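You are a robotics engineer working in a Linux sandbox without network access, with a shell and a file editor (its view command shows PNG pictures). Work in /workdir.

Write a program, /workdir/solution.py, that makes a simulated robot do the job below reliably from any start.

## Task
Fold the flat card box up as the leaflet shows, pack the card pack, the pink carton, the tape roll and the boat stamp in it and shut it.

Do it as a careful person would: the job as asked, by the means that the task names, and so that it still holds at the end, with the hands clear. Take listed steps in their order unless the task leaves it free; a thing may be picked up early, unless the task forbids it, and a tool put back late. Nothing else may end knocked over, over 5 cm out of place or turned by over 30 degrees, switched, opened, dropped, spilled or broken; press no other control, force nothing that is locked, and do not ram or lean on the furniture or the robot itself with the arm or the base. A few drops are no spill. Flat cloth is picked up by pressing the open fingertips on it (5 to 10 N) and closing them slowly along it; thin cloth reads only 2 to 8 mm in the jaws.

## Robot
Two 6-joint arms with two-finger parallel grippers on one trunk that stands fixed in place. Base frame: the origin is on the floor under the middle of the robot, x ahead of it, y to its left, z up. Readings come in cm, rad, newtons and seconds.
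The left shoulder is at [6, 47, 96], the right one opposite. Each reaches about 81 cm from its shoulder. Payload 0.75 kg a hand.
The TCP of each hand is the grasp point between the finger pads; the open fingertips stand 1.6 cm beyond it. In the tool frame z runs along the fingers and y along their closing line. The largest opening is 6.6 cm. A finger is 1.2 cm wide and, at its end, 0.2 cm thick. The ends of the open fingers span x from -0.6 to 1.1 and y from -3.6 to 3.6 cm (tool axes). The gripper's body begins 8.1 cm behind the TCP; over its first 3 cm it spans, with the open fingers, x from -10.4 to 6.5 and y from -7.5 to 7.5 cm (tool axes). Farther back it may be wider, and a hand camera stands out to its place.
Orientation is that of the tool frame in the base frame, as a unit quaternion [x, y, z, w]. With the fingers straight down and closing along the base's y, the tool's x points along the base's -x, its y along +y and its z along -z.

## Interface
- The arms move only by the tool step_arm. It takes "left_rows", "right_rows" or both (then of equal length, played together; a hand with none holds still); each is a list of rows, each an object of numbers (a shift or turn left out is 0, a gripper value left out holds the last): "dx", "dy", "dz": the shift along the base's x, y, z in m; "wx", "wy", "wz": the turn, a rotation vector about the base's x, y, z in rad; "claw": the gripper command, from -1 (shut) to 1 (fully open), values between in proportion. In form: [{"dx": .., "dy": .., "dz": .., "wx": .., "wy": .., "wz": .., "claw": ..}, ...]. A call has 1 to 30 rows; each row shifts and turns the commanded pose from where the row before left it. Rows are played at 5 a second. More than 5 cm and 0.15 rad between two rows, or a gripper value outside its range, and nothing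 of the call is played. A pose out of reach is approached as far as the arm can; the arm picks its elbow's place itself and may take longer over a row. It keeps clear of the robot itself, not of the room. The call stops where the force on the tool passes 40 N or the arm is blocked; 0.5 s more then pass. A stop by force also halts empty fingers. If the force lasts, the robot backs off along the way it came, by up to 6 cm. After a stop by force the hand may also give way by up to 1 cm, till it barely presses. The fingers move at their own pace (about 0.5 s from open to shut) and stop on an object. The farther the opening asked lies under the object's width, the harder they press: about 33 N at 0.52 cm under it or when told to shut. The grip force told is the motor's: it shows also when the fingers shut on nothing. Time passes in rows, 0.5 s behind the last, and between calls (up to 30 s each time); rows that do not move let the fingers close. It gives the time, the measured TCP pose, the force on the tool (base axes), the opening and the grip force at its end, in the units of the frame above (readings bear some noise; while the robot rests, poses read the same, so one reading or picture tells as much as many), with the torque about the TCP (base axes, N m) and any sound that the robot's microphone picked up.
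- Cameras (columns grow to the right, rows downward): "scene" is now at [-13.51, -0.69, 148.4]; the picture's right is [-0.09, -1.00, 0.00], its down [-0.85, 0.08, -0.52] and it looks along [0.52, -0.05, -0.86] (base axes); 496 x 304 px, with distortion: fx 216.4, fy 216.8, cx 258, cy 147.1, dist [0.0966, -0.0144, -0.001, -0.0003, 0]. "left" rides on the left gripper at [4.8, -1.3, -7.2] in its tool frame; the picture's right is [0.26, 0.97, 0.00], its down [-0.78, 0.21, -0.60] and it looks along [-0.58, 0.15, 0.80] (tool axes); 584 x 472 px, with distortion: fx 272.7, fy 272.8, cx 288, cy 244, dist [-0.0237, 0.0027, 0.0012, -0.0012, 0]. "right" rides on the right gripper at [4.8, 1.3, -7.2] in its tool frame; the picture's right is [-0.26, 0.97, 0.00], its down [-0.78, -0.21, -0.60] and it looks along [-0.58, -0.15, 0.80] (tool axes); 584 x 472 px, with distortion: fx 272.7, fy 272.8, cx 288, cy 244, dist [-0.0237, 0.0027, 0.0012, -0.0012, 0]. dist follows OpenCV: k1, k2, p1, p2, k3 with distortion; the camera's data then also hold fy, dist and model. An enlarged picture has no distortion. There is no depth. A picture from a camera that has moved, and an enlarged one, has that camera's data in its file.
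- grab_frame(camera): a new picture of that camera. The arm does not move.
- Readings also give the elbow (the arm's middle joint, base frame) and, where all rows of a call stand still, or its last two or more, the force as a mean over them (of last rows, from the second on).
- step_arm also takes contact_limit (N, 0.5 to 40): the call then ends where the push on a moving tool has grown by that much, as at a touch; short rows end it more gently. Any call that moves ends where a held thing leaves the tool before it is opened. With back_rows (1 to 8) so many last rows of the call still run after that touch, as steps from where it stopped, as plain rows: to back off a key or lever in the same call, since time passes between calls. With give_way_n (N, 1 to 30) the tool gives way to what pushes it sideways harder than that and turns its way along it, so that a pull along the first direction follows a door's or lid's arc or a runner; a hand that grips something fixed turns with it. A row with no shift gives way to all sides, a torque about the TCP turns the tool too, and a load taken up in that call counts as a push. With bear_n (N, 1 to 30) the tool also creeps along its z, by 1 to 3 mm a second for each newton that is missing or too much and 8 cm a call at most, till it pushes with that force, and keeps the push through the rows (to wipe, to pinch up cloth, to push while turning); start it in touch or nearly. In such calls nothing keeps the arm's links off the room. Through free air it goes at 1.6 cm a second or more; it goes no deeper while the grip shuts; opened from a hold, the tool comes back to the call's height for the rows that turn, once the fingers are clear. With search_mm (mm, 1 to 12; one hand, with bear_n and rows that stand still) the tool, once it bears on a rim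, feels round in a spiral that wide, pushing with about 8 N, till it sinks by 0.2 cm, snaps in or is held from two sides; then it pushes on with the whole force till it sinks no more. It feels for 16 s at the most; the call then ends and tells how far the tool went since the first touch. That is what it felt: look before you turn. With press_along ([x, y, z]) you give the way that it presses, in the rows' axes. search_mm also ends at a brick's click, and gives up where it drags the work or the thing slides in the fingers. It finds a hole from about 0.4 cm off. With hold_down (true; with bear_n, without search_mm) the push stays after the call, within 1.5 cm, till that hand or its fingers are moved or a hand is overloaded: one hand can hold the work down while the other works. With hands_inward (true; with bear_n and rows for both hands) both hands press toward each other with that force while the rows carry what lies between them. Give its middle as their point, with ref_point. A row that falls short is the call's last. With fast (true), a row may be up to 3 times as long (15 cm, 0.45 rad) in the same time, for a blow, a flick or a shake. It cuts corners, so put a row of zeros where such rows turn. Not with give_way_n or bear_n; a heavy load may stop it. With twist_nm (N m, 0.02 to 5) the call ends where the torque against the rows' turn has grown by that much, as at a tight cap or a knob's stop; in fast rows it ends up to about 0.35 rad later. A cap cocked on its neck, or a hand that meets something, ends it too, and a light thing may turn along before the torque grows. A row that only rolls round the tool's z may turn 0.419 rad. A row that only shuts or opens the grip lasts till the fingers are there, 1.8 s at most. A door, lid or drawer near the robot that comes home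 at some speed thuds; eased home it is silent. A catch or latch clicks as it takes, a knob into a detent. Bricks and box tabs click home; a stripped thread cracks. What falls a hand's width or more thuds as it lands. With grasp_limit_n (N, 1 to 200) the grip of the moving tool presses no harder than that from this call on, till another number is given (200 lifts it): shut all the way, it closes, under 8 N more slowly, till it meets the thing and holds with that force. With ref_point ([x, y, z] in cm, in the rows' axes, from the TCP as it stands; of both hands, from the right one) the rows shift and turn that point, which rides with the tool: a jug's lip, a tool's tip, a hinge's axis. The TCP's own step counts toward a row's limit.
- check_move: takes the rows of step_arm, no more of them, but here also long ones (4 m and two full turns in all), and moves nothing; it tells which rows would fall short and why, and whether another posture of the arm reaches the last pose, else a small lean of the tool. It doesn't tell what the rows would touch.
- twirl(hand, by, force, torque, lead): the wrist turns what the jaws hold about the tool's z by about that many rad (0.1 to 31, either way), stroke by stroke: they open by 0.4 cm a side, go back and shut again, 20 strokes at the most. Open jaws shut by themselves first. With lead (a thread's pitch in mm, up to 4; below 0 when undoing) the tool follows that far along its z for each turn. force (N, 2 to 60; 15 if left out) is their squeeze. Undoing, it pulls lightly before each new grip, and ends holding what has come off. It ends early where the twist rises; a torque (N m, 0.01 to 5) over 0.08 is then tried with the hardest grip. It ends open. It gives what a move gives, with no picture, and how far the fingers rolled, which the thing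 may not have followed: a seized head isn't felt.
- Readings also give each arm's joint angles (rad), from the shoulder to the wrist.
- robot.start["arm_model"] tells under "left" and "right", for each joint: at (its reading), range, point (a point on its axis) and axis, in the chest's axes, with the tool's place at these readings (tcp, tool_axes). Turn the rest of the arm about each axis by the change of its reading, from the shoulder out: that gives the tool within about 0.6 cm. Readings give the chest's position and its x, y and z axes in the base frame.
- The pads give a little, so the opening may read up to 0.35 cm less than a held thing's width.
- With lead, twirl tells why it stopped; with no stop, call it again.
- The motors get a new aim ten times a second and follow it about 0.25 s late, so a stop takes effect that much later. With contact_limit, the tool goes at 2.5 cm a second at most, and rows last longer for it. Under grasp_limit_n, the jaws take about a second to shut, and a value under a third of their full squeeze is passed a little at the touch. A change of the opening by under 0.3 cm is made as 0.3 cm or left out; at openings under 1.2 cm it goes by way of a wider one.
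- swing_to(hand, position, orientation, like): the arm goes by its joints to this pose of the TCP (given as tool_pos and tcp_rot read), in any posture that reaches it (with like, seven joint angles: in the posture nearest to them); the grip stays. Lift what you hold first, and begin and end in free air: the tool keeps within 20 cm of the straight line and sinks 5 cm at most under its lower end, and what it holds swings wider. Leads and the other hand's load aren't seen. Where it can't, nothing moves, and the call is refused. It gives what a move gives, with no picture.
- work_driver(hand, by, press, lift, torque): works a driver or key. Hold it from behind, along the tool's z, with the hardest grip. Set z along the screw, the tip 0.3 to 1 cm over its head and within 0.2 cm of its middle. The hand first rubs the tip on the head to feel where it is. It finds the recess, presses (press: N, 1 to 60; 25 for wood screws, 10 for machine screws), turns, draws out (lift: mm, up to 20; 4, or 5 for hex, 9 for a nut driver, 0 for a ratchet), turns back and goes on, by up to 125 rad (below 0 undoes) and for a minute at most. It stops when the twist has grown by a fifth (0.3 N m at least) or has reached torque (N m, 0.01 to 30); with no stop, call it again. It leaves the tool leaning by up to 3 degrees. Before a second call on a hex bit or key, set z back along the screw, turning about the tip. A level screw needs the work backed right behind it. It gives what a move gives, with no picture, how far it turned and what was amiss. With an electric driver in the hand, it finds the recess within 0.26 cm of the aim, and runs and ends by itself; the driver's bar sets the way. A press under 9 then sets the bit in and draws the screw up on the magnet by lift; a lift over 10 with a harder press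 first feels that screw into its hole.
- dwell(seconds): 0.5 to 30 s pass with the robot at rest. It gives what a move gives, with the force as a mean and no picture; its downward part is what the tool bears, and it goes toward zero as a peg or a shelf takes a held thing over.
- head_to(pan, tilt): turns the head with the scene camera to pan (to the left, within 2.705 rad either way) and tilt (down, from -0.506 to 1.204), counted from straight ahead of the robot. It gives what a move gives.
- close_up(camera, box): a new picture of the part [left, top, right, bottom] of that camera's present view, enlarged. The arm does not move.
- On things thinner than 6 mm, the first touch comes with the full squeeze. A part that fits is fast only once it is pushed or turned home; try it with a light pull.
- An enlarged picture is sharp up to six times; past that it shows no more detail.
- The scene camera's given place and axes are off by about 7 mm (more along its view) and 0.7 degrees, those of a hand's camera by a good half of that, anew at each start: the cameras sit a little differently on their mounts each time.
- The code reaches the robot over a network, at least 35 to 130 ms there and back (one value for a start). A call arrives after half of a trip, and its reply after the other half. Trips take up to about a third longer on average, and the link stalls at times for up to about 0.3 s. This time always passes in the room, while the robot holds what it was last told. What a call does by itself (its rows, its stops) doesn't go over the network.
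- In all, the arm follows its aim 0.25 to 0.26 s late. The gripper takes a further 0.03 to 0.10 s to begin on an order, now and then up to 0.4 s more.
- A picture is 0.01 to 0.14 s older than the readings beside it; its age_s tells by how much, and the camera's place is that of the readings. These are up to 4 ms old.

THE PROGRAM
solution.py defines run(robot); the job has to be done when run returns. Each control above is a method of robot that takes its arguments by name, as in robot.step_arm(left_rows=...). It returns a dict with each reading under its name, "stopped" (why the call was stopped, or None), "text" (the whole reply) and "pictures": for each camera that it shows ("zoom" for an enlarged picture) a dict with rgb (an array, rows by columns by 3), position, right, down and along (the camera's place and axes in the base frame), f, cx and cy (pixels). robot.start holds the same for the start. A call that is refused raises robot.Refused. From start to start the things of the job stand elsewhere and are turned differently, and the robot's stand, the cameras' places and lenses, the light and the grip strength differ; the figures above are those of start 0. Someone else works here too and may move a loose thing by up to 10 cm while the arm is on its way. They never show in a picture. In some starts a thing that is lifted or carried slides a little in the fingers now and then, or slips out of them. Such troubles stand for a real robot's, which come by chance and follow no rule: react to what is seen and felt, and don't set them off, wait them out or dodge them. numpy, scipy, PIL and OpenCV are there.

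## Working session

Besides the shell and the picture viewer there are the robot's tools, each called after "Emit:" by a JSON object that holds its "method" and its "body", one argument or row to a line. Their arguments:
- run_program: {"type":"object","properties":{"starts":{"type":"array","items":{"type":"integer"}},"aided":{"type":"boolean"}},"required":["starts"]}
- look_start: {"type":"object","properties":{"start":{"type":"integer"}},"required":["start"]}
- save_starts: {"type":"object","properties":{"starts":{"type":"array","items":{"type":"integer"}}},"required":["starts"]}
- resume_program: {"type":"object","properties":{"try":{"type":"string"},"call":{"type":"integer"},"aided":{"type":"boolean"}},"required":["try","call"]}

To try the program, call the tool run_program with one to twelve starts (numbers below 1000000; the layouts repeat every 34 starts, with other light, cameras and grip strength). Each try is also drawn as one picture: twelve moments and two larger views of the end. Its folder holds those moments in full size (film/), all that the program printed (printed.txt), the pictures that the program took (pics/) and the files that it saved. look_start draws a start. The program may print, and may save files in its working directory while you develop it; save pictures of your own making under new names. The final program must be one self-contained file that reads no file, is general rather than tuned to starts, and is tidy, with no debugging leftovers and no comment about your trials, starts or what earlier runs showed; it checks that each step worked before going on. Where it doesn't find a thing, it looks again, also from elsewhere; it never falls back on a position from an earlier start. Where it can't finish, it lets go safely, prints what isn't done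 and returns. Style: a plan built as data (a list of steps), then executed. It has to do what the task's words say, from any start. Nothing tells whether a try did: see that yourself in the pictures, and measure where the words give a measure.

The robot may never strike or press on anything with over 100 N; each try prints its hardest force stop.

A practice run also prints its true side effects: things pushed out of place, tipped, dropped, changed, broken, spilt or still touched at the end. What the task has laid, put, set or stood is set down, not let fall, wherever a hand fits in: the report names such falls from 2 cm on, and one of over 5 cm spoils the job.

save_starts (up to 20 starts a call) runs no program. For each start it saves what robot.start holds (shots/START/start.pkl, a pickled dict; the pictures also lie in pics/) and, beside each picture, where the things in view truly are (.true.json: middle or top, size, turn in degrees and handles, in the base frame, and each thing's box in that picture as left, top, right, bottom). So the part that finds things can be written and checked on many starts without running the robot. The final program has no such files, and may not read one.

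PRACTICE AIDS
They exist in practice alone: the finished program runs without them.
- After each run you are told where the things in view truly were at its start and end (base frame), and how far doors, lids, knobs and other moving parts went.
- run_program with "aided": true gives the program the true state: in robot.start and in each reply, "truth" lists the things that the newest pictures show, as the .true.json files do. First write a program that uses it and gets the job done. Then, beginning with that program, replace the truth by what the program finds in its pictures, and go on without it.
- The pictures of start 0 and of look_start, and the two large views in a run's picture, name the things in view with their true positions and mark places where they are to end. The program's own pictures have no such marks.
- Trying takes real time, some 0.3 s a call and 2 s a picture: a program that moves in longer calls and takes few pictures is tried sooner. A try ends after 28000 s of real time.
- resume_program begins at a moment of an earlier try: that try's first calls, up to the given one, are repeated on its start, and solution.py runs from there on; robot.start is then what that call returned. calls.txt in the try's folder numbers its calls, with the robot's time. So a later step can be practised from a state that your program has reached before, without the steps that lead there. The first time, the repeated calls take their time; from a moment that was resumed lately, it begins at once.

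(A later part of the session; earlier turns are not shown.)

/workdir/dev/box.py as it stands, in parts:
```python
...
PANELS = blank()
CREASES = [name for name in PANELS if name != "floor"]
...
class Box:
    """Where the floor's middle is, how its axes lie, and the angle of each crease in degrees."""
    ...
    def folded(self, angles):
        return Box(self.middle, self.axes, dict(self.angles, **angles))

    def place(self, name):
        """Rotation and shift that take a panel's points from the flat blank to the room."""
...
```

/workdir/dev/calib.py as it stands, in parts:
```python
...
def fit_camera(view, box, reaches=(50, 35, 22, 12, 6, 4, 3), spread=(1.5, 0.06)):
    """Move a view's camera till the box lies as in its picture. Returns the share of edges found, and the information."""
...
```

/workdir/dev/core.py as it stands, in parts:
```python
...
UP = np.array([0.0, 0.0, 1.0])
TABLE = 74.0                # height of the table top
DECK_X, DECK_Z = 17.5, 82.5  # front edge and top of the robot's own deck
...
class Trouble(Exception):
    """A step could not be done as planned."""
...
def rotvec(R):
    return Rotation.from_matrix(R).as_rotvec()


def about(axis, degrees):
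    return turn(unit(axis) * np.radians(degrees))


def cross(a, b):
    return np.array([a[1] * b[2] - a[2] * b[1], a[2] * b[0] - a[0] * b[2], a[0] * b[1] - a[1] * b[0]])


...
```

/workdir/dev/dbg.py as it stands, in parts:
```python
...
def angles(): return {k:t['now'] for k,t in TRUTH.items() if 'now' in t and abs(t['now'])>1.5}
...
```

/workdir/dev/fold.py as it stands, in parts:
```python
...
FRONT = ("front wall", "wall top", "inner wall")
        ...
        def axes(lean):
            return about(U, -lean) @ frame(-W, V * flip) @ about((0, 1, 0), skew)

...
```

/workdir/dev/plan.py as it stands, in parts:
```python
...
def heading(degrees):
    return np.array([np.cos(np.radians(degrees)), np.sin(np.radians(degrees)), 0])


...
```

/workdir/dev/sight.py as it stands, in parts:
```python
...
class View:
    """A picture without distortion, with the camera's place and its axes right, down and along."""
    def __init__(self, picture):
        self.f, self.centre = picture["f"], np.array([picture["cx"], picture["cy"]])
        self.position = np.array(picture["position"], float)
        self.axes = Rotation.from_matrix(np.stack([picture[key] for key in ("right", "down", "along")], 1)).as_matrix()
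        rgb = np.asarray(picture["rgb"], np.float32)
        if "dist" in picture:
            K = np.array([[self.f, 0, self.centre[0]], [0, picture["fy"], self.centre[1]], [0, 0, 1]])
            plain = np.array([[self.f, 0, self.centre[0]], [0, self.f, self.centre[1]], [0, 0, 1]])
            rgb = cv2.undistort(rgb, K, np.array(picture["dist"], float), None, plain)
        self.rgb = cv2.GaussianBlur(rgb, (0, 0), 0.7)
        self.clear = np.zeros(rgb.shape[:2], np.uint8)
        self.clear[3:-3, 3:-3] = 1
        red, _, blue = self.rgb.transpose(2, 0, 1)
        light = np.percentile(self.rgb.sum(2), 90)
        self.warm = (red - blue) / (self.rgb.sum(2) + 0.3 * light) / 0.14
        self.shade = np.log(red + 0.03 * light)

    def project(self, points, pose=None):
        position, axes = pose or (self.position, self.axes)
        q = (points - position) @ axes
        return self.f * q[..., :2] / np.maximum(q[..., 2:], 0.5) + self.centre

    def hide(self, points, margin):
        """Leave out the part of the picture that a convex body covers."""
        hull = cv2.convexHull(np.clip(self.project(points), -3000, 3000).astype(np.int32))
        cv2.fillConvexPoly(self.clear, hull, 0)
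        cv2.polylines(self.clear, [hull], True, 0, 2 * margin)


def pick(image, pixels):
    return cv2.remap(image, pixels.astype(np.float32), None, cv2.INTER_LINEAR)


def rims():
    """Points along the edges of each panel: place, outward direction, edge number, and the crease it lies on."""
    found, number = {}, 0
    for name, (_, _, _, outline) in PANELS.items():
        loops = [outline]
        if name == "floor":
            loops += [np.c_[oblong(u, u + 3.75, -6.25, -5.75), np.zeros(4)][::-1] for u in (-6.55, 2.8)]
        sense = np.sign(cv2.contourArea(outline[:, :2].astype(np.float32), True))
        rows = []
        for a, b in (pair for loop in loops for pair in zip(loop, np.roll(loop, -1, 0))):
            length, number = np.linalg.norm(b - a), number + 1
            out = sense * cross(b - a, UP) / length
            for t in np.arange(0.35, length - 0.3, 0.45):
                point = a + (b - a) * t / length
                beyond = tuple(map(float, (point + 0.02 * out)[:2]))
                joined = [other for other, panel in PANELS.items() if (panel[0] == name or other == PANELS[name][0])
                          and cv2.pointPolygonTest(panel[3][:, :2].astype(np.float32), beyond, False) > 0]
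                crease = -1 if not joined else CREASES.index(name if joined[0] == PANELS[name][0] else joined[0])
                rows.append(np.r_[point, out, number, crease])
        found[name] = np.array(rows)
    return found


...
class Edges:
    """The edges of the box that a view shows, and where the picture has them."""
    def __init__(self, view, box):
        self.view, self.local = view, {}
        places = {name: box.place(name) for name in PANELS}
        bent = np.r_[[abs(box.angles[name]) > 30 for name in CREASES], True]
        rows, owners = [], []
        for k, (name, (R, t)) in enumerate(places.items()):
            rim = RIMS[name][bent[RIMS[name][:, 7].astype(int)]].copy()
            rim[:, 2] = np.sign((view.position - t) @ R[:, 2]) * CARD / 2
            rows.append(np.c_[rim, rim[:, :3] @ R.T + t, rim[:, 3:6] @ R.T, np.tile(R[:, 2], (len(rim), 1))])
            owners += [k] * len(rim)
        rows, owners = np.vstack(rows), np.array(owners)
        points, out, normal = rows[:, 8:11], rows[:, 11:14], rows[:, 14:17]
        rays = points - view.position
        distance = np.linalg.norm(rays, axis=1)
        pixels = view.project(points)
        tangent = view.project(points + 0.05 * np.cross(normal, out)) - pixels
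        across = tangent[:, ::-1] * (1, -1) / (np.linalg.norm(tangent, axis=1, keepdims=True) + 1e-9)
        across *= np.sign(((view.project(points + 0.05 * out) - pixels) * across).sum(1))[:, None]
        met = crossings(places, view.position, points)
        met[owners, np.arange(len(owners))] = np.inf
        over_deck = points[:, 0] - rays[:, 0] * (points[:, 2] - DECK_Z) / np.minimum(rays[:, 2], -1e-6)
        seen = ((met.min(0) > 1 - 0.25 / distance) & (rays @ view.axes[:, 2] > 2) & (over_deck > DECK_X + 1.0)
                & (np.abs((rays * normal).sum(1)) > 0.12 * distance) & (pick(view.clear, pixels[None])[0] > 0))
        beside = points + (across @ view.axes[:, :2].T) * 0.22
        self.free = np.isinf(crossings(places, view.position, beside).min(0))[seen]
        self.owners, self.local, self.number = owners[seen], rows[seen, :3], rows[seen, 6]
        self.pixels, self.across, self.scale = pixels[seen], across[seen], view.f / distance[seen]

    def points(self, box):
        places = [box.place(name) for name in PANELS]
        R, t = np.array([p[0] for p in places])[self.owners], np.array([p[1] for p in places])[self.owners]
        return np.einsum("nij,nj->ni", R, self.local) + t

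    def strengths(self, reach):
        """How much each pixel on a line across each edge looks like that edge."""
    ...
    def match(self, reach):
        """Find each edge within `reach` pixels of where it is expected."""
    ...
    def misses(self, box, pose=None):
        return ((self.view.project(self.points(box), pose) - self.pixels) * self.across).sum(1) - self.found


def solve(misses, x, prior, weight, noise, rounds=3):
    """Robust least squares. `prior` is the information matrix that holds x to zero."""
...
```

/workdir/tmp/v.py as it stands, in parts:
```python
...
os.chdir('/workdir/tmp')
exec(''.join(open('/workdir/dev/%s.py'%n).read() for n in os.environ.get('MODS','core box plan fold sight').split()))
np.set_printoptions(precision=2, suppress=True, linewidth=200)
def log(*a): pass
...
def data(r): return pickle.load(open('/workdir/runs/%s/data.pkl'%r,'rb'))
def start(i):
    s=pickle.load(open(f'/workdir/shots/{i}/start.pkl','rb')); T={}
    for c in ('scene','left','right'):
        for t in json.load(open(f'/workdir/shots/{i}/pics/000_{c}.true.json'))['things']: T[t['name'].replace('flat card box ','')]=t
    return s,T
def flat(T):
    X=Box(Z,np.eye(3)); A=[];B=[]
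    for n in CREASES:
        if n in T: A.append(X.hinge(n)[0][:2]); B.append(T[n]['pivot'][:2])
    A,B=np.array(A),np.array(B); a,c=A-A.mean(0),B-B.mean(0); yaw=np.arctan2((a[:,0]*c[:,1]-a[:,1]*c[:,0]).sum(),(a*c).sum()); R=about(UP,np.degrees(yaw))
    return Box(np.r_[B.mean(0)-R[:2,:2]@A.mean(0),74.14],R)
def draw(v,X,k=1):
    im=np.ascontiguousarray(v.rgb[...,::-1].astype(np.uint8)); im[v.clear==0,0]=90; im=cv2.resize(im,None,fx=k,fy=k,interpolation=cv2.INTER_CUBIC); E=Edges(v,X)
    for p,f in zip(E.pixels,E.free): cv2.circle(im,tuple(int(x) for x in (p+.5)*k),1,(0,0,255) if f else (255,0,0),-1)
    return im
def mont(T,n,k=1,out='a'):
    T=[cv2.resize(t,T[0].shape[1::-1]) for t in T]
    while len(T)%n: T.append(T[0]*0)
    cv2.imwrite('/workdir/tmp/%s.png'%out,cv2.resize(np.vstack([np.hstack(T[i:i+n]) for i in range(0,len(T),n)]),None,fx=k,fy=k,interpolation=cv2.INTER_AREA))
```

View /workdir/tmp/a.png

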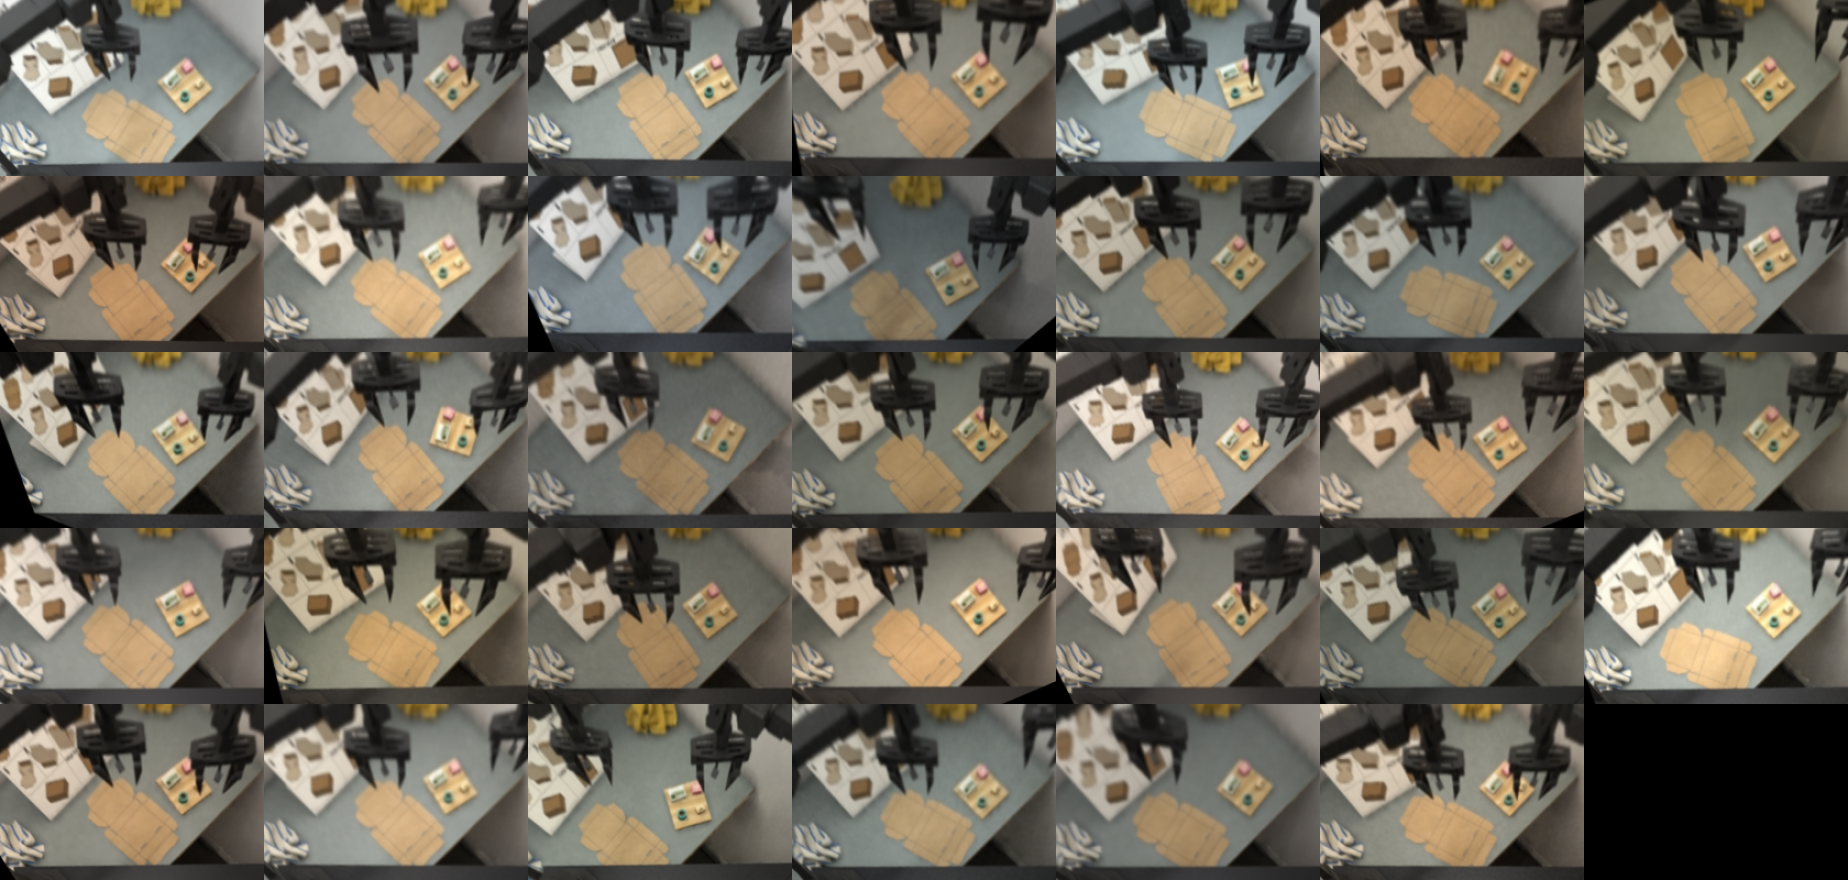

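```bash
cd /workdir; python3 - <<'E'
s=open('dev/sight.py').read()
s=s.replace('''        red, _, blue = self.rgb.transpose(2, 0, 1)
        light = np.percentile(self.rgb.sum(2), 90)
        self.warm = (red - blue) / (self.rgb.sum(2) + 0.3 * light) / 0.14
        self.shade = np.log(red + 0.03 * light)
''','''        red, blue, bright = self.rgb[..., 0], self.rgb[..., 2], self.rgb.sum(2)
        light = np.percentile(bright, 90)
        warm = (red - blue) / (bright + 0.3 * light) / 0.14
        grey = (bright > 0.45 * light) & (warm < 0.5)
        self.table = np.median(self.rgb[grey], 0) if grey.any() else np.full(3, light / 4)
        self.warm = np.float32((red / self.table[0] - blue / self.table[2]) / ((bright + 0.3 * light) / self.table.sum()) / 0.34)
        self.shade = np.log(red + 0.03 * light)
''')
s+='''

def grid(middle, half, step, height):
    """Points of a level square about the middle, as the rows (x) and columns (y) of a picture from above."""
    line = np.arange(-half, half + step / 2, step)
    return np.stack(np.broadcast_arrays(middle[0] + line[:, None], middle[1] + line, height), -1)


def open_to(view, points):
    """Which of these points the view shows."""
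    rays = points - view.position
    over_deck = points[..., 0] - rays[..., 0] * (points[..., 2] - DECK_Z) / np.minimum(rays[..., 2], -1e-6)
    return (pick(view.clear, view.project(points)) > 0) & (over_deck > DECK_X + 1.5) & (rays @ view.axes[:, 2] > 2)


def best_place(evidence, cells, outlines, yaws, rim=1.5):
    """Where, and at which yaw, a shape covers the most evidence and has the least of it about its rim.

    `outlines(yaw)` gives the shape's polygons about the origin.
    """
    step, best = cells[1, 0, 0] - cells[0, 0, 0], (-np.inf,)
    for yaw in yaws:
        polygons = outlines(yaw)
        half = int((max(np.abs(polygon[:, :2]).max() for polygon in polygons) + rim) / step) + 2
        shape = np.zeros((2 * half + 1, 2 * half + 1), np.uint8)
        for polygon in polygons:
            cv2.fillPoly(shape, [np.int32(np.round((polygon[:, 1::-1] / step + half) * 16))], 1, shift=4)
        about_it = cv2.distanceTransform(1 - shape, cv2.DIST_L2, 3) * step < rim
        scores = cv2.filter2D(np.float32(evidence), -1, np.float32(2 * shape) - about_it, borderType=cv2.BORDER_CONSTANT)
        cell = np.unravel_index(scores.argmax(), scores.shape)
        if scores[cell] / about_it.sum() > best[0]:
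            best = scores[cell] / about_it.sum(), cells[cell], yaw
    return best


def search_box(view, box, half, turns):
    """The box moved and turned to where the picture has card of its shape."""
    cells = grid(box.middle, half + 28, 0.5, box.middle[2])
    evidence = np.clip(3 * pick(view.warm, view.project(cells)) - 1.5, -1, 1) * open_to(view, cells)

    def outlines(yaw):
        turned = Box(box.middle, about(UP, yaw), box.angles)
        corners = [PANELS[name][3] @ R.T + t - view.position for name in PANELS for R, t in [turned.place(name)]]
        return [c * (box.middle - view.position)[2] / c[:, 2:] + view.position - box.middle for c in corners]

    _, middle, yaw = best_place(evidence, cells, outlines, box.yaw + np.asarray(turns))
    return Box(middle, about(UP, yaw), box.angles)


def varied(box, x):
    """The box shifted by x[:2] cm, turned by x[2] degrees, and its creases turned by the rest."""
    return Box(box.middle + (x[0], x[1], 0), about(UP, box.yaw + x[2]), {name: box.angles[name] + d for name, d in zip(CREASES, x[3:])})


def refine(views, box, reaches=(7, 5, 3, 3), give=8.0):
    """Fit the box's place and creases to the edges nearby; a crease that does not show stays as it is."""
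    x, prior = np.zeros(3 + len(CREASES)), np.diag(np.r_[1.5, 1.5, 5, np.full(len(CREASES), give)] ** -2.0)
    for reach in reaches:
        found = [Edges(view, varied(box, x)).match(reach) for view in views]
        x, _ = solve(lambda x: np.concatenate([edges.misses(varied(box, x)) for edges in found]), x, prior,
                     0.3 * np.concatenate([edges.weight for edges in found]), max(1, reach / 2.5), 1)
    return varied(box, x)


def support(views, box):
    """How well the pictures bear out each panel's edges (their sum), and how many of its points they show."""
    total, count = np.zeros(len(PANELS)), np.zeros(len(PANELS))
    for view in views:
        edges = Edges(view, box)
        total += np.bincount(edges.owners, (edges.strengths(2) * (0.6, 0.95, 1, 0.95, 0.6)).max(1), len(PANELS))
        count += np.bincount(edges.owners, minlength=len(PANELS))
    return total, count


def merit(views, box):
    total, count = support(views, box)
    return (total - 0.4 * count).sum()
'''
open('dev/sight.py','w').write(s)
E
cat > tmp/w2.py <<'E'
exec(open('/workdir/tmp/v.py').read())
for i in range(34):
    s,T=start(i); X=flat(T); v=View(s['pictures']['scene']); t0=time.time()
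    Y=search_box(v,Box((40,10,74.14),np.eye(3)),25,range(0,360,5)); t1=time.time()
    print(i,(Y.middle-X.middle)[:2],round(Y.yaw-X.yaw),round(t1-t0,1),end=' | ' if i%3<2 else '\n')
print()
for r in sorted(os.listdir('/workdir/runs')):
    if r>='034' and os.path.exists('/workdir/runs/%s/data.pkl'%r):
        D=[d for d in data(r) if 'pic' in d]; print(r,[(d['tag'],'box' in d) for d in D if d['tag']!='busy'].__len__(),sum('box' in d for d in D),end='; ')
E
python3 tmp/w2.py
```

```text
0 [-1.5  -0.07] -2 0.2 | 1 [-1.42 -0.24] -1 0.2 | 2 [0.58 0.76] -2 0.2
3 [ 1.78 -0.46] 0 0.2 | 4 [-0.99  0.34] -1 0.2 | 5 [ 1.23 -0.82] -2 0.2
6 [-0.91  1.14] -1 0.2 | 7 [-1.63 -0.62] 0 0.2 | 8 [-0.26  0.55] 3 0.2
9 [2.59 0.49] -2 0.2 | 10 [-1.21  0.86] 0 0.2 | 11 [-0.52  0.92] 0 0.2
12 [-0.17  0.16] 1 0.2 | 13 [1.52 0.76] -2 0.2 | 14 [-0.23  0.84] 0 0.2
15 [ 1.2  -0.76] -1 0.2 | 16 [-0.79 -0.71] 0 0.2 | 17 [0.22 0.6 ] -1 0.2
18 [-1.89 -0.9 ] 0 0.2 | 19 [-2.46  0.88] 0 0.2 | 20 [1.71 0.96] 0 0.2
21 [1.1  0.58] 1 0.2 | 22 [0.83 0.64] 2 0.2 | 23 [ 0.35 -0.31] 0 0.2
24 [1.18 1.35] -1 0.2 | 25 [ 1.18 -0.89] -1 0.2 | 26 [0.61 1.02] -2 0.2
27 [-0.4  -0.96] 1 0.2 | 28 [ 0.64 -0.1 ] 2 0.2 | 29 [-0.39 -0.26] -1 0.2
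30 [-0.36  0.06] 1 0.2 | 31 [-0.75 -1.14] -1 0.2 | 32 [-0.35 -0.62] 2 0.2
33 [-0.67  0.71] -2 0.2 | 
034_start1 6 8; 035_start1 3 4; 036_start1 3 5; 037_start1 5 8; 038_start1 4 6; 039_start1 6 10; 040_start1 5 7; 041_start1 1 1; 042_start1 2 4; 043_start1 1 2; 044_start1 1 1; 045_start1 0 0; 046_start1 1 2; 047_start1 2 4; 048_start1 4 7; 049_start1 1 1; 050_start1 4 7; 051_start1 2 3; 052_start1 3 6; 053_start1 1 3; 054_start1 1 2; 055_start1 3 6; 
```

```bash
cd /workdir; cat > tmp/w3.py <<'E'
exec(open('/workdir/tmp/v.py').read())
SHORT={k:''.join(w[0] for w in k.split()) for k in CREASES}; SHORT['lid']='lid'; SHORT['lid flap']='flap'
P=[]
for r in sorted(os.listdir('/workdir/runs')):
    if '034'<=r<'056' and os.path.exists('/workdir/runs/%s/data.pkl'%r):
        for d in data(r):
            if 'pic' in d and 'box' in d and d['tag']!='busy':
                X=Box(*d['box']); key=np.r_[X.middle*5,list(X.angles.values())]
                if all(np.abs(key-k).max()>4 for k,_,_,_ in P): P.append((key,r,d,X))
v=View(P[0][2]['pic']); p0,A0=v.position,v.axes; X=flat(P[0][2]['truth'])
print(len(P),fit_camera(v,X,(20,12,6,4,3,3),(0.8,0.013))[0],v.position-p0,np.degrees(rotvec(v.axes@A0.T)),v.f)
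dp,dR=v.position-p0,v.axes@A0.T
def view(d):
    v=View(d['pic']); v.position,v.axes=v.position+dp,dR@v.axes; return v
ims=[]
for _,r,d,X in P:
    v=view(d); t0=time.time(); Y=refine([v],Box(np.r_[X.middle[:2],74.14],about(UP,X.yaw),X.angles)); T,C=support([v],Y)
    print(r[:3],(Y.middle-X.middle)[:2],'%.1f'%(Y.yaw-X.yaw),{SHORT[k]:'%d>%d'%(X.angles[k],Y.angles[k]) for k in CREASES if abs(X.angles[k]-Y.angles[k])>5},'%.2f'%(T.sum()/C.sum()),[SHORT.get(n,n) for n,t,c in zip(PANELS,T,C) if c>5 and t<.45*c],'%.1f'%(time.time()-t0))
    ims.append(draw(v,Y))
mont(ims[1::3][:12],4)
E
python3 tmp/w3.py
```

```text
Traceback (most recent call last):
  File "/workdir/tmp/w3.py", line 11, in <module>
    print(len(P),fit_camera(v,X,(20,12,6,4,3,3),(0.8,0.013))[0],v.position-p0,np.degrees(rotvec(v.axes@A0.T)),v.f)
                 ^^^^^^^^^^
NameError: name 'fit_camera' is not defined
```

View /workdir/tmp/a.png

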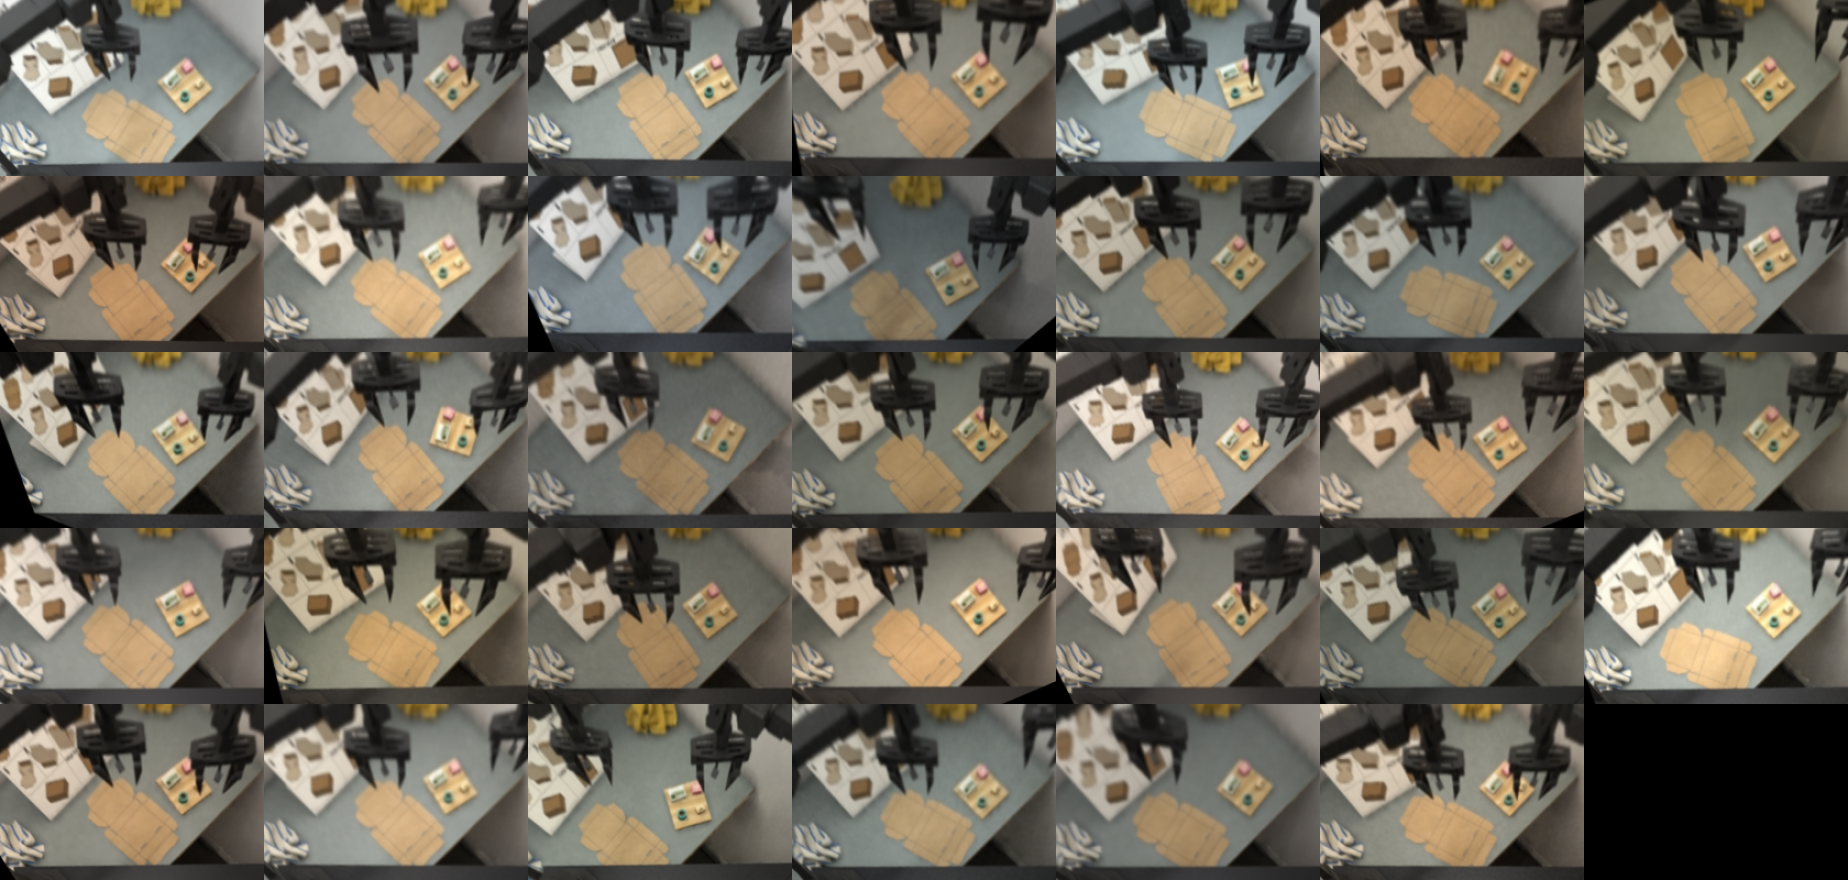

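```bash
cd /workdir; sed -i "s/'core box plan fold sight'/'core box plan fold sight calib'/" tmp/v.py; python3 tmp/w3.py
```

```text
47 0.9670366 [ 0.84  0.08 -0.43] [-0.03 -0.39 -0.08] 718.3
034 [ 0.01 -0.01] -0.0 {} 0.84 [] 0.0
034 [ 0.   -0.05] 0.2 {} 0.85 [] 0.0
034 [-0.03  0.03] -0.2 {} 0.75 ['fw'] 0.0
034 [-0.03  0.01] -0.1 {} 0.75 ['fw'] 0.0
034 [-0.04  0.1 ] -0.1 {'rs': '43>37'} 0.74 [] 0.0
034 [0.02 0.03] -0.1 {} 0.78 [] 0.0
035 [-0.04  0.11] -0.1 {'rs': '43>37'} 0.74 [] 0.0
035 [-0.08  0.04] -0.0 {'rs': '42>36'} 0.74 ['fw'] 0.0
035 [-0.04  0.07] -0.1 {'rs': '53>47'} 0.76 ['fw'] 0.0
036 [-0.08  0.04] -0.0 {'rs': '42>36'} 0.73 ['fw'] 0.0
036 [-0.    0.02] 0.1 {} 0.79 [] 0.0
036 [-0.02  0.04] -0.1 {} 0.79 [] 0.0
037 [-0.    0.03] -0.0 {} 0.78 ['rbe'] 0.0
037 [-0.02  0.05] -0.1 {} 0.81 [] 0.0
037 [-0.02  0.01] -0.1 {} 0.82 [] 0.0
037 [-0.07  0.07] 0.1 {} 0.81 [] 0.0
037 [ 0.07 -0.01] 0.2 {} 0.78 [] 0.0
038 [-0.04  0.05] -0.2 {'rs': '44>39'} 0.73 ['fw'] 0.0
038 [-0.01  0.07] -0.2 {} 0.74 [] 0.0
038 [-0.02  0.05] -0.1 {} 0.83 [] 0.0
039 [-0.02  0.05] -0.0 {} 0.79 ['rbe'] 0.0
039 [-0.02  0.06] 0.0 {} 0.83 [] 0.0
039 [-0.07  0.01] -0.2 {} 0.82 [] 0.0
039 [ 0.01 -0.  ] -0.1 {} 0.83 [] 0.0
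039 [-0.01 -0.02] 0.2 {} 0.82 [] 0.0
039 [-0.06  0.  ] -0.2 {} 0.81 [] 0.0
040 [-0.  0.] -0.1 {} 0.79 ['rbe'] 0.0
040 [-0.05 -0.01] -0.1 {} 0.80 [] 0.0
040 [-0.07 -0.05] 0.0 {} 0.80 [] 0.0
040 [-0.11 -0.03] -0.3 {} 0.80 [] 0.0
040 [-0.04  0.02] -0.1 {} 0.81 [] 0.0
041 [-0.09  0.02] -0.2 {} 0.67 ['rbe', 'ls', 'lfe', 'lbe'] 0.0
042 [-0.03  0.04] -0.1 {} 0.79 [] 0.1
043 [-0.05  0.05] -0.2 {} 0.80 [] 0.0
044 [-0.02  0.05] -0.3 {} 0.81 [] 0.1
046 [-0.1  -0.06] -0.0 {} 0.78 [] 0.0
047 [-0.11 -0.01] -0.3 {} 0.75 [] 0.0
048 [-0.11 -0.03] -0.0 {'rlw': '63>58'} 0.73 [] 0.0
048 [-0.09 -0.02] -0.1 {'rlw': '63>58'} 0.72 [] 0.1
048 [-0.1  -0.07] -0.3 {'flap': '53>47', 'rlw': '63>57'} 0.75 [] 0.1
050 [-0.05  0.08] 0.1 {'fw': '89>83'} 0.75 [] 0.0
050 [-0.05  0.04] 0.2 {'fw': '89>84', 'llw': '97>102'} 0.74 [] 0.1
050 [-0.05 -0.01] 0.2 {'flap': '60>51'} 0.73 [] 0.1
051 [-0.07 -0.06] -0.3 {'flap': '64>57', 'llw': '97>102'} 0.78 [] 0.1
052 [-0.04  0.11] 0.2 {'fw': '89>84'} 0.78 [] 0.1
052 [-0.09  0.1 ] 0.8 {'bw': '76>70', 'lid': '53>63'} 0.44 ['bw', 'lid', 'flap', 'rlw', 'llw'] 0.1
055 [ 0.01 -0.07] -0.4 {} 0.85 ['rbe'] 0.1
```

View /workdir/tmp/a.png

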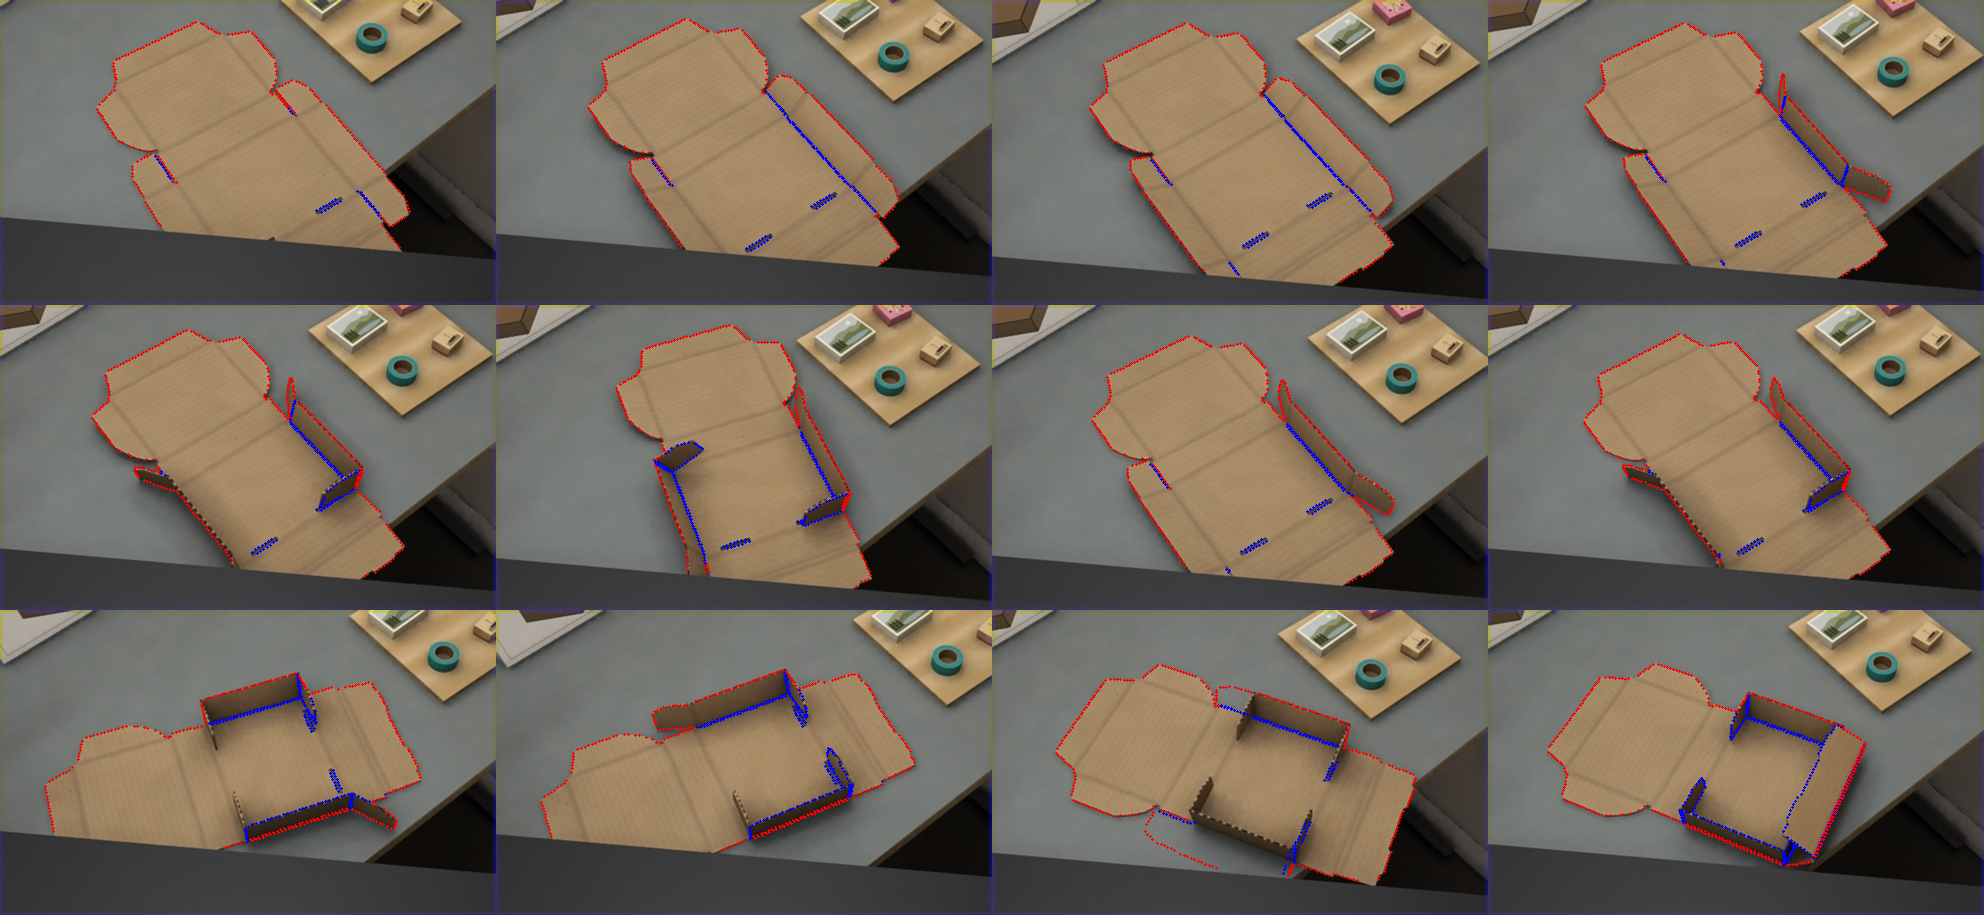

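```bash
cd /workdir; python3 - <<'E'
s=open('dev/sight.py').read()
s=s.replace('''def refine(views, box, reaches=(7, 5, 3, 3), give=8.0):
    """Fit the box's place and creases to the edges nearby; a crease that does not show stays as it is."""
    x, prior = np.zeros(3 + len(CREASES)), np.diag(np.r_[1.5, 1.5, 5, np.full(len(CREASES), give)] ** -2.0)
''','''def refine(views, box, loose, reaches=(7, 5, 3, 3)):
    """Fit the box's place and its loose creases to the edges nearby; a crease that does not show stays as it is."""
    x, prior = np.zeros(3 + len(CREASES)), np.diag(np.r_[1.5, 1.5, 5, [8 if name in loose else 0.1 for name in CREASES]] ** -2.0)
''')
s+='''

def agreement(views, box):
    total, count = support(views, box)
    return total.sum() / max(60, count.sum())


def scan(views, box, name, expected):
    """The box with one crease at the angle that suits the pictures best, its next panel turning along or not."""
    child = {"back wall": "lid", "front wall": "wall top", "wall top": "inner wall"}.get(name)
    angles = np.arange(-30 if "ear" in name else 0, 96 if "wall" in name else 125, 3 if name in ("back wall", "lid") else 5)
    options = [box] + [box.folded({name: angle}) for angle in angles]
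    if child:
        options += [box.folded({name: angle, child: box.angles[child] + box.angles[name] - angle}) for angle in angles
                    if -5 < box.angles[child] + box.angles[name] - angle < 110]
    return max(options, key=lambda option: merit(views, option) + 1.5 * (option is box)
               - min(3, abs(option.angles[name] - expected) / 10))


def fit_box(views, guesses, loose):
    """The box as the pictures show it. The first guess is what is expected."""
    starts = guesses + [search_box(views[0], guess, 14, range(-40, 41, 4)) for guess in guesses]
    box = max((refine(views, start, loose, (12, 8, 5, 3, 3)) for start in starts), key=lambda box: merit(views, box))
    for _ in range(3):
        before = box
        for name in loose:
            box = scan(views, box, name, guesses[0].angles[name])
        if box is before:
            break
        box = refine(views, box, loose)
    return box
'''
open('dev/sight.py','w').write(s)
t=open('tmp/w3.py').read(); t=t[:t.index('ims=[]')]
open('tmp/w3.py','w').write(t)
open('tmp/w4.py','w').write('''exec(open('/workdir/tmp/w3.py').read())
rng=np.random.default_rng(0)
for _,r,d,X in P:
    if r[:3]=='041': continue
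    v=view(d); a=X.angles
    loose=[k for k in CREASES if 'side' in k or 'ear' in k] if a['front wall']<10 else list(FRONT) if a['back wall']<10 else ['back wall','lid','lid flap','left lid wing','right lid wing','left back ear','right back ear']
    out=[]; t0=time.time()
    for k in range(3):
        n=rng.choice(loose,2,replace=False); G=Box(np.r_[X.middle[:2]+rng.normal(0,3,2),74.14],about(UP,X.yaw+rng.normal(0,8)),dict(a,**{m:rng.uniform(0,90) for m in n}))
        Y=fit_box([v],[G],loose); e=np.abs(Y.middle-X.middle)[:2].max()
        out.append('%s%s %.2f'%('' if e<.2 else 'POSE %.1f '%e,{SHORT[k]:'%d>%d'%(X.angles[k],Y.angles[k]) for k in CREASES if abs(X.angles[k]-Y.angles[k])>9} or '',agreement([v],Y)))
    print(r[:3],*out,'%.1fs'%((time.time()-t0)/3),sep=' | ')
''')
E
python3 tmp/w4.py
```

```text
47 0.9670366 [ 0.84  0.08 -0.43] [-0.03 -0.39 -0.08] 718.3
034 |  0.86 |  0.86 |  0.85 | 1.4s
034 |  0.86 |  0.86 | {'lfe': '0>81'} 0.86 | 1.2s
034 | {'rs': '46>34', 'rbe': '0>22'} 0.73 |  0.74 |  0.74 | 1.3s
034 | {'lfe': '0>52'} 0.75 | {'lfe': '0>56'} 0.76 |  0.75 | 1.3s
034 | {'rs': '43>34', 'lfe': '0>64'} 0.74 | {'rs': '43>33'} 0.73 | {'rs': '43>34'} 0.74 | 1.4s
034 | {'lfe': '0>48'} 0.78 |  0.78 | {'lfe': '0>76'} 0.78 | 1.5s
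035 |  0.59 | POSE 1.2 {'rs': '43>14', 'rbe': '0>-14', 'lbe': '1>11'} 0.57 |  0.59 | 1.4s
035 | {'rs': '42>32'} 0.73 | {'rs': '42>32', 'lfe': '0>10'} 0.73 | {'rs': '42>32', 'lfe': '0>9'} 0.74 | 1.5s
035 |  0.76 |  0.76 |  0.76 | 1.5s
036 | POSE 0.4 {'rs': '42>13'} 0.58 | {'lfe': '0>11'} 0.60 | {'lfe': '0>65'} 0.61 | 1.2s
036 |  0.79 |  0.79 | {'lfe': '0>65'} 0.79 | 1.6s
036 |  0.80 | {'lfe': '-30>46'} 0.76 | {'lfe': '-30>43'} 0.77 | 1.4s
037 | {'rbe': '0>-33'} 0.69 | {'rbe': '0>-33', 'lfe': '0>33'} 0.68 | {'rbe': '0>-33'} 0.69 | 1.3s
037 |  0.81 |  0.81 |  0.81 | 1.5s
037 |  0.81 | {'lfe': '-27>8'} 0.81 | {'lfe': '-27>0'} 0.81 | 1.4s
037 |  0.81 |  0.81 | {'lfe': '-27>0'} 0.81 | 1.6s
037 |  0.78 |  0.78 |  0.78 | 1.2s
038 | {'lfe': '0>55'} 0.75 | {'rs': '44>34'} 0.74 | {'rs': '44>33', 'rbe': '0>27'} 0.73 | 1.4s
038 | {'rs': '43>33'} 0.75 | {'rs': '43>32', 'lfe': '0>14'} 0.75 | {'rs': '43>32', 'lfe': '0>13'} 0.75 | 1.3s
038 | {'lfe': '0>16'} 0.83 | {'lfe': '0>68'} 0.83 |  0.83 | 1.6s
039 | {'rbe': '0>-23'} 0.83 | {'rbe': '0>-23'} 0.83 | {'rbe': '0>-23', 'lfe': '0>70'} 0.83 | 1.6s
039 | {'lfe': '-30>0'} 0.82 |  0.83 |  0.83 | 1.2s
039 |  0.82 |  0.82 | {'lfe': '-30>-1'} 0.82 | 1.7s
039 | {'lfe': '-29>15'} 0.83 |  0.83 | {'lfe': '-29>6'} 0.83 | 1.6s
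039 | {'lfe': '-53>50'} 0.81 | {'lfe': '-53>45'} 0.82 |  0.82 | 1.1s
039 |  0.81 |  0.81 |  0.81 | 1.1s
040 | {'rbe': '0>-23'} 0.83 | {'rbe': '0>-23'} 0.83 | {'rbe': '0>-23', 'lfe': '0>33'} 0.82 | 1.5s
040 |  0.81 |  0.81 |  0.81 | 1.2s
040 |  0.78 |  0.78 |  0.78 | 1.3s
040 |  0.80 |  0.80 |  0.80 | 1.5s
040 |  0.81 |  0.81 |  0.81 | 1.7s
042 | {'wt': '46>66', 'iw': '50>32'} 0.80 | {'wt': '46>66', 'iw': '50>32'} 0.80 | {'wt': '46>59', 'iw': '50>35'} 0.79 | 0.7s
043 | {'wt': '46>71', 'iw': '62>37'} 0.80 | {'wt': '46>73', 'iw': '62>33'} 0.80 | {'wt': '46>66', 'iw': '62>42'} 0.80 | 1.1s
044 | {'wt': '46>72', 'iw': '63>35'} 0.81 | {'wt': '46>72', 'iw': '63>35'} 0.81 | {'fw': '49>76', 'wt': '46>29', 'iw': '63>3'} 0.75 | 1.0s
046 | {'fw': '89>78', 'iw': '97>86'} 0.77 | {'fw': '89>79', 'wt': '81>70'} 0.78 | {'wt': '81>52', 'iw': '97>79'} 0.76 | 0.5s
047 |  0.75 |  0.77 |  0.75 | 1.7s
048 |  0.72 |  0.74 |  0.72 | 1.8s
048 |  0.74 | {'llw': '63>50'} 0.72 | {'flap': '-2>69', 'llw': '63>50'} 0.67 | 2.7s
048 | {'llw': '63>75'} 0.74 | POSE 3.4 {'bw': '16>92', 'lid': '21>84', 'flap': '53>25', 'rbe': '90>80', 'llw': '63>8'} 0.23 |  0.74 | 2.4s
050 |  0.76 |  0.76 |  0.76 | 1.6s
050 |  0.75 |  0.77 |  0.77 | 1.4s
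050 | POSE 3.2 {'bw': '21>72', 'lid': '15>39', 'flap': '60>25', 'rlw': '88>28', 'llw': '97>23'} 0.37 |  0.75 |  0.75 | 1.9s
051 | {'fw': '89>78'} 0.74 |  0.74 |  0.74 | 1.0s
052 |  0.79 | {'bw': '27>12', 'lid': '6>34', 'flap': '98>47'} 0.65 |  0.79 | 1.7s
052 | {'bw': '76>50'} 0.73 | POSE 5.9 {'bw': '76>56', 'lid': '53>116', 'flap': '98>-3', 'rbe': '90>100', 'rlw': '88>46', 'lbe': '88>75', 'llw': '96>10'} 0.32 | {'bw': '76>49', 'lbe': '88>50'} 0.72 | 2.0s
055 | {'rlw': '88>60', 'lbe': '89>53', 'llw': '97>111'} 0.87 | {'rlw': '88>70', 'lbe': '89>68', 'llw': '97>111'} 0.88 | {'llw': '97>111'} 0.87 | 1.7s
```

```bash
cd /workdir; cat > dev/room.py <<'E'


# ---------------------------------------------------------------- the table and what else is on it

def table_edge(view):
    """The table's front edge: the direction into the table, and how far along it the edge lies."""
    tone = np.float32(np.clip(view.rgb.sum(2) / view.table.sum() * 1.3, 0, 1) * np.clip(1.4 - 4 * np.abs(view.warm), 0, 1))
    offsets, best = np.arange(0, 36, 0.1), (-np.inf,)
    for degrees in np.arange(33, 57, 0.5):
        inward = heading(degrees)
        points = offsets[:, None, None] * inward + np.arange(10, 60, 0.5)[:, None] * cross(inward, UP) + UP * TABLE
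        pixels = view.project(points)
        shown, tones = open_to(view, points) & (pick(view.warm, pixels) < 0.6), pick(tone, pixels)
        steps = (np.maximum(0, tones[8:] - tones[:-8]) * shown[8:]).sum(1)
        if steps.max() > best[0]:
            best = steps.max(), inward, offsets[steps.argmax() + 4]
    if best[0] < 5:
        raise Trouble("the table's edge is not to be seen")
    return best[1:]


def clutter(view, inward, edge):
    """Points of what lies on the table. The leaflet, large and white, is taken to rise from its rim."""
    cells = grid((55, 15), 50, 0.5, TABLE + 0.9)
    rgb, warm = (pick(image, view.project(cells)) for image in (view.rgb, view.warm))
    shown = open_to(view, cells) & (cells @ inward > edge + 1)
    white = np.uint8(shown & ((rgb / view.table).min(2) > 1.27))
    coloured = np.uint8(shown & (np.abs(warm) > 0.5) & (rgb.max(2) > 0.6 * view.table.max()))
    tall = np.zeros_like(white)
    for outline in cv2.findContours(cv2.morphologyEx(white, cv2.MORPH_CLOSE, np.ones((3, 3))), cv2.RETR_EXTERNAL, cv2.CHAIN_APPROX_SIMPLE)[0]:
        if cv2.contourArea(outline) > 400:
            cv2.fillConvexPoly(tall, cv2.convexHull(outline), 1)
    rise = np.minimum(0.35 * cv2.distanceTransform(tall, cv2.DIST_L2, 3), 20)[..., None]
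    points = cells + (view.position - cells) * rise / (view.position[2] - TABLE)
    taken = (tall | cv2.morphologyEx(coloured | white, cv2.MORPH_OPEN, np.ones((4, 4)))) > 0
    near = np.linalg.norm(cells[..., :2] - (35, 10), axis=2) < 48
    return np.vstack([points[::3, ::3][(taken & near)[::3, ::3]], UP * 500])
E
python3 - <<'E'
s=open('/workdir/dev/sight.py').read()
a=s.index('def open_to'); b=s.index('def best_place')
s=s[:a]+s[b:]
s=s.replace('''def rims():''','''def open_to(view, points):
    """Which of these points the view shows, past the deck and what has been left out."""
    rays = points - view.position
    slope = rays[..., 0] / np.minimum(rays[..., 2], -1e-6)
    past = np.minimum(*(points[..., 0] + slope * np.maximum(0, z - points[..., 2]) for z in (DECK_Z, TABLE + 2.5)))
    return (pick(view.clear, view.project(points)) > 0) & (past > DECK_X + 1.3) & (rays @ view.axes[:, 2] > 2)


def rims():''')
s=s.replace('''        over_deck = points[:, 0] - rays[:, 0] * (points[:, 2] - DECK_Z) / np.minimum(rays[:, 2], -1e-6)
        seen = ((met.min(0) > 1 - 0.25 / distance) & (rays @ view.axes[:, 2] > 2) & (over_deck > DECK_X + 1.0)
                & (np.abs((rays * normal).sum(1)) > 0.12 * distance) & (pick(view.clear, pixels[None])[0] > 0))
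''','''        seen = (met.min(0) > 1 - 0.25 / distance) & (np.abs((rays * normal).sum(1)) > 0.12 * distance) & open_to(view, points[None])[0]
''')
open('/workdir/dev/sight.py','w').write(s)
E
sed -i "s/'core box plan fold sight calib'/'core box plan fold sight calib room'/" tmp/v.py
cat > tmp/w5.py <<'E'
exec(open('/workdir/tmp/v.py').read())
ims=[]
for i in range(34):
    s,T=start(i); X=flat(T); v=View(s['pictures']['scene']); t0=time.time()
    Y=search_box(v,Box((40,10,74.14),np.eye(3)),25,range(0,360,5)); Y=refine([v],Y,[],(3,2,2)); v.position+=X.middle-Y.middle
    inw,e=table_edge(v)
    G=np.stack(np.meshgrid(np.arange(95,15,-.5),np.arange(75,-45,-.5),[74.],indexing='ij'),-1)[:,:,0]
    im=np.ascontiguousarray(pick(v.rgb,v.project(G))[...,::-1].astype(np.uint8))
    for n in PANELS: R,t=X.place(n); v.hide(PANELS[n][3]@R.T+t,3)
    D=clutter(v,inw,e); print(i,'%.1f %.1f'%(np.degrees(np.arctan2(inw[1],inw[0])),(e-np.array([27,-7,0])@inw)),len(D),'%.1fs'%(time.time()-t0),end=' | ' if i%5<4 else '\n')
    px=lambda p:(int((75-p[1])*2),int((95-p[0])*2))
    for p in D: cv2.circle(im,px(p),0,(0,0,255) if p[2]>77 else (255,0,0))
    cv2.line(im,px(inw*e),px(inw*e+cross(inw,UP)*90),(0,255,0)); ims.append(im)
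mont(ims,7,1.15)
E
python3 tmp/w5.py
```

```text
0 46.0 1.2 278 0.4s | 1 45.0 0.3 263 0.4s | 2 44.5 0.2 280 0.4s | 3 45.0 -0.3 333 0.4s | 4 45.0 0.3 303 0.4s
5 45.0 0.3 336 0.4s | 6 45.5 0.5 771 0.4s | 7 44.5 0.3 258 0.4s | 8 45.5 0.5 223 0.4s | 9 45.0 -0.5 273 0.4s
10 46.0 5.2 224 0.4s | 11 44.5 0.3 310 0.4s | 12 44.5 0.4 255 0.5s | 13 44.5 0.1 297 0.5s | 14 44.5 0.3 228 0.5s
15 45.0 0.2 288 0.5s | 16 45.5 0.1 280 0.5s | 17 46.0 0.2 266 0.5s | 18 44.0 1.5 258 0.5s | 19 45.0 0.5 282 0.5s
20 45.0 -1.1 316 0.5s | 21 45.5 -0.4 247 0.5s | 22 46.0 0.4 289 0.5s | 23 45.0 0.4 263 0.5s | 24 45.5 -0.1 290 0.5s
25 45.0 0.1 230 0.5s | 26 45.5 0.5 265 0.5s | 27 45.5 0.9 315 0.5s | 28 45.5 0.1 268 0.5s | 29 44.5 0.0 243 0.5s
30 46.0 6.2 160 0.5s | 31 45.0 0.6 266 0.5s | 32 45.0 0.1 296 0.5s | 33 45.0 0.2 249 0.5s | 
```

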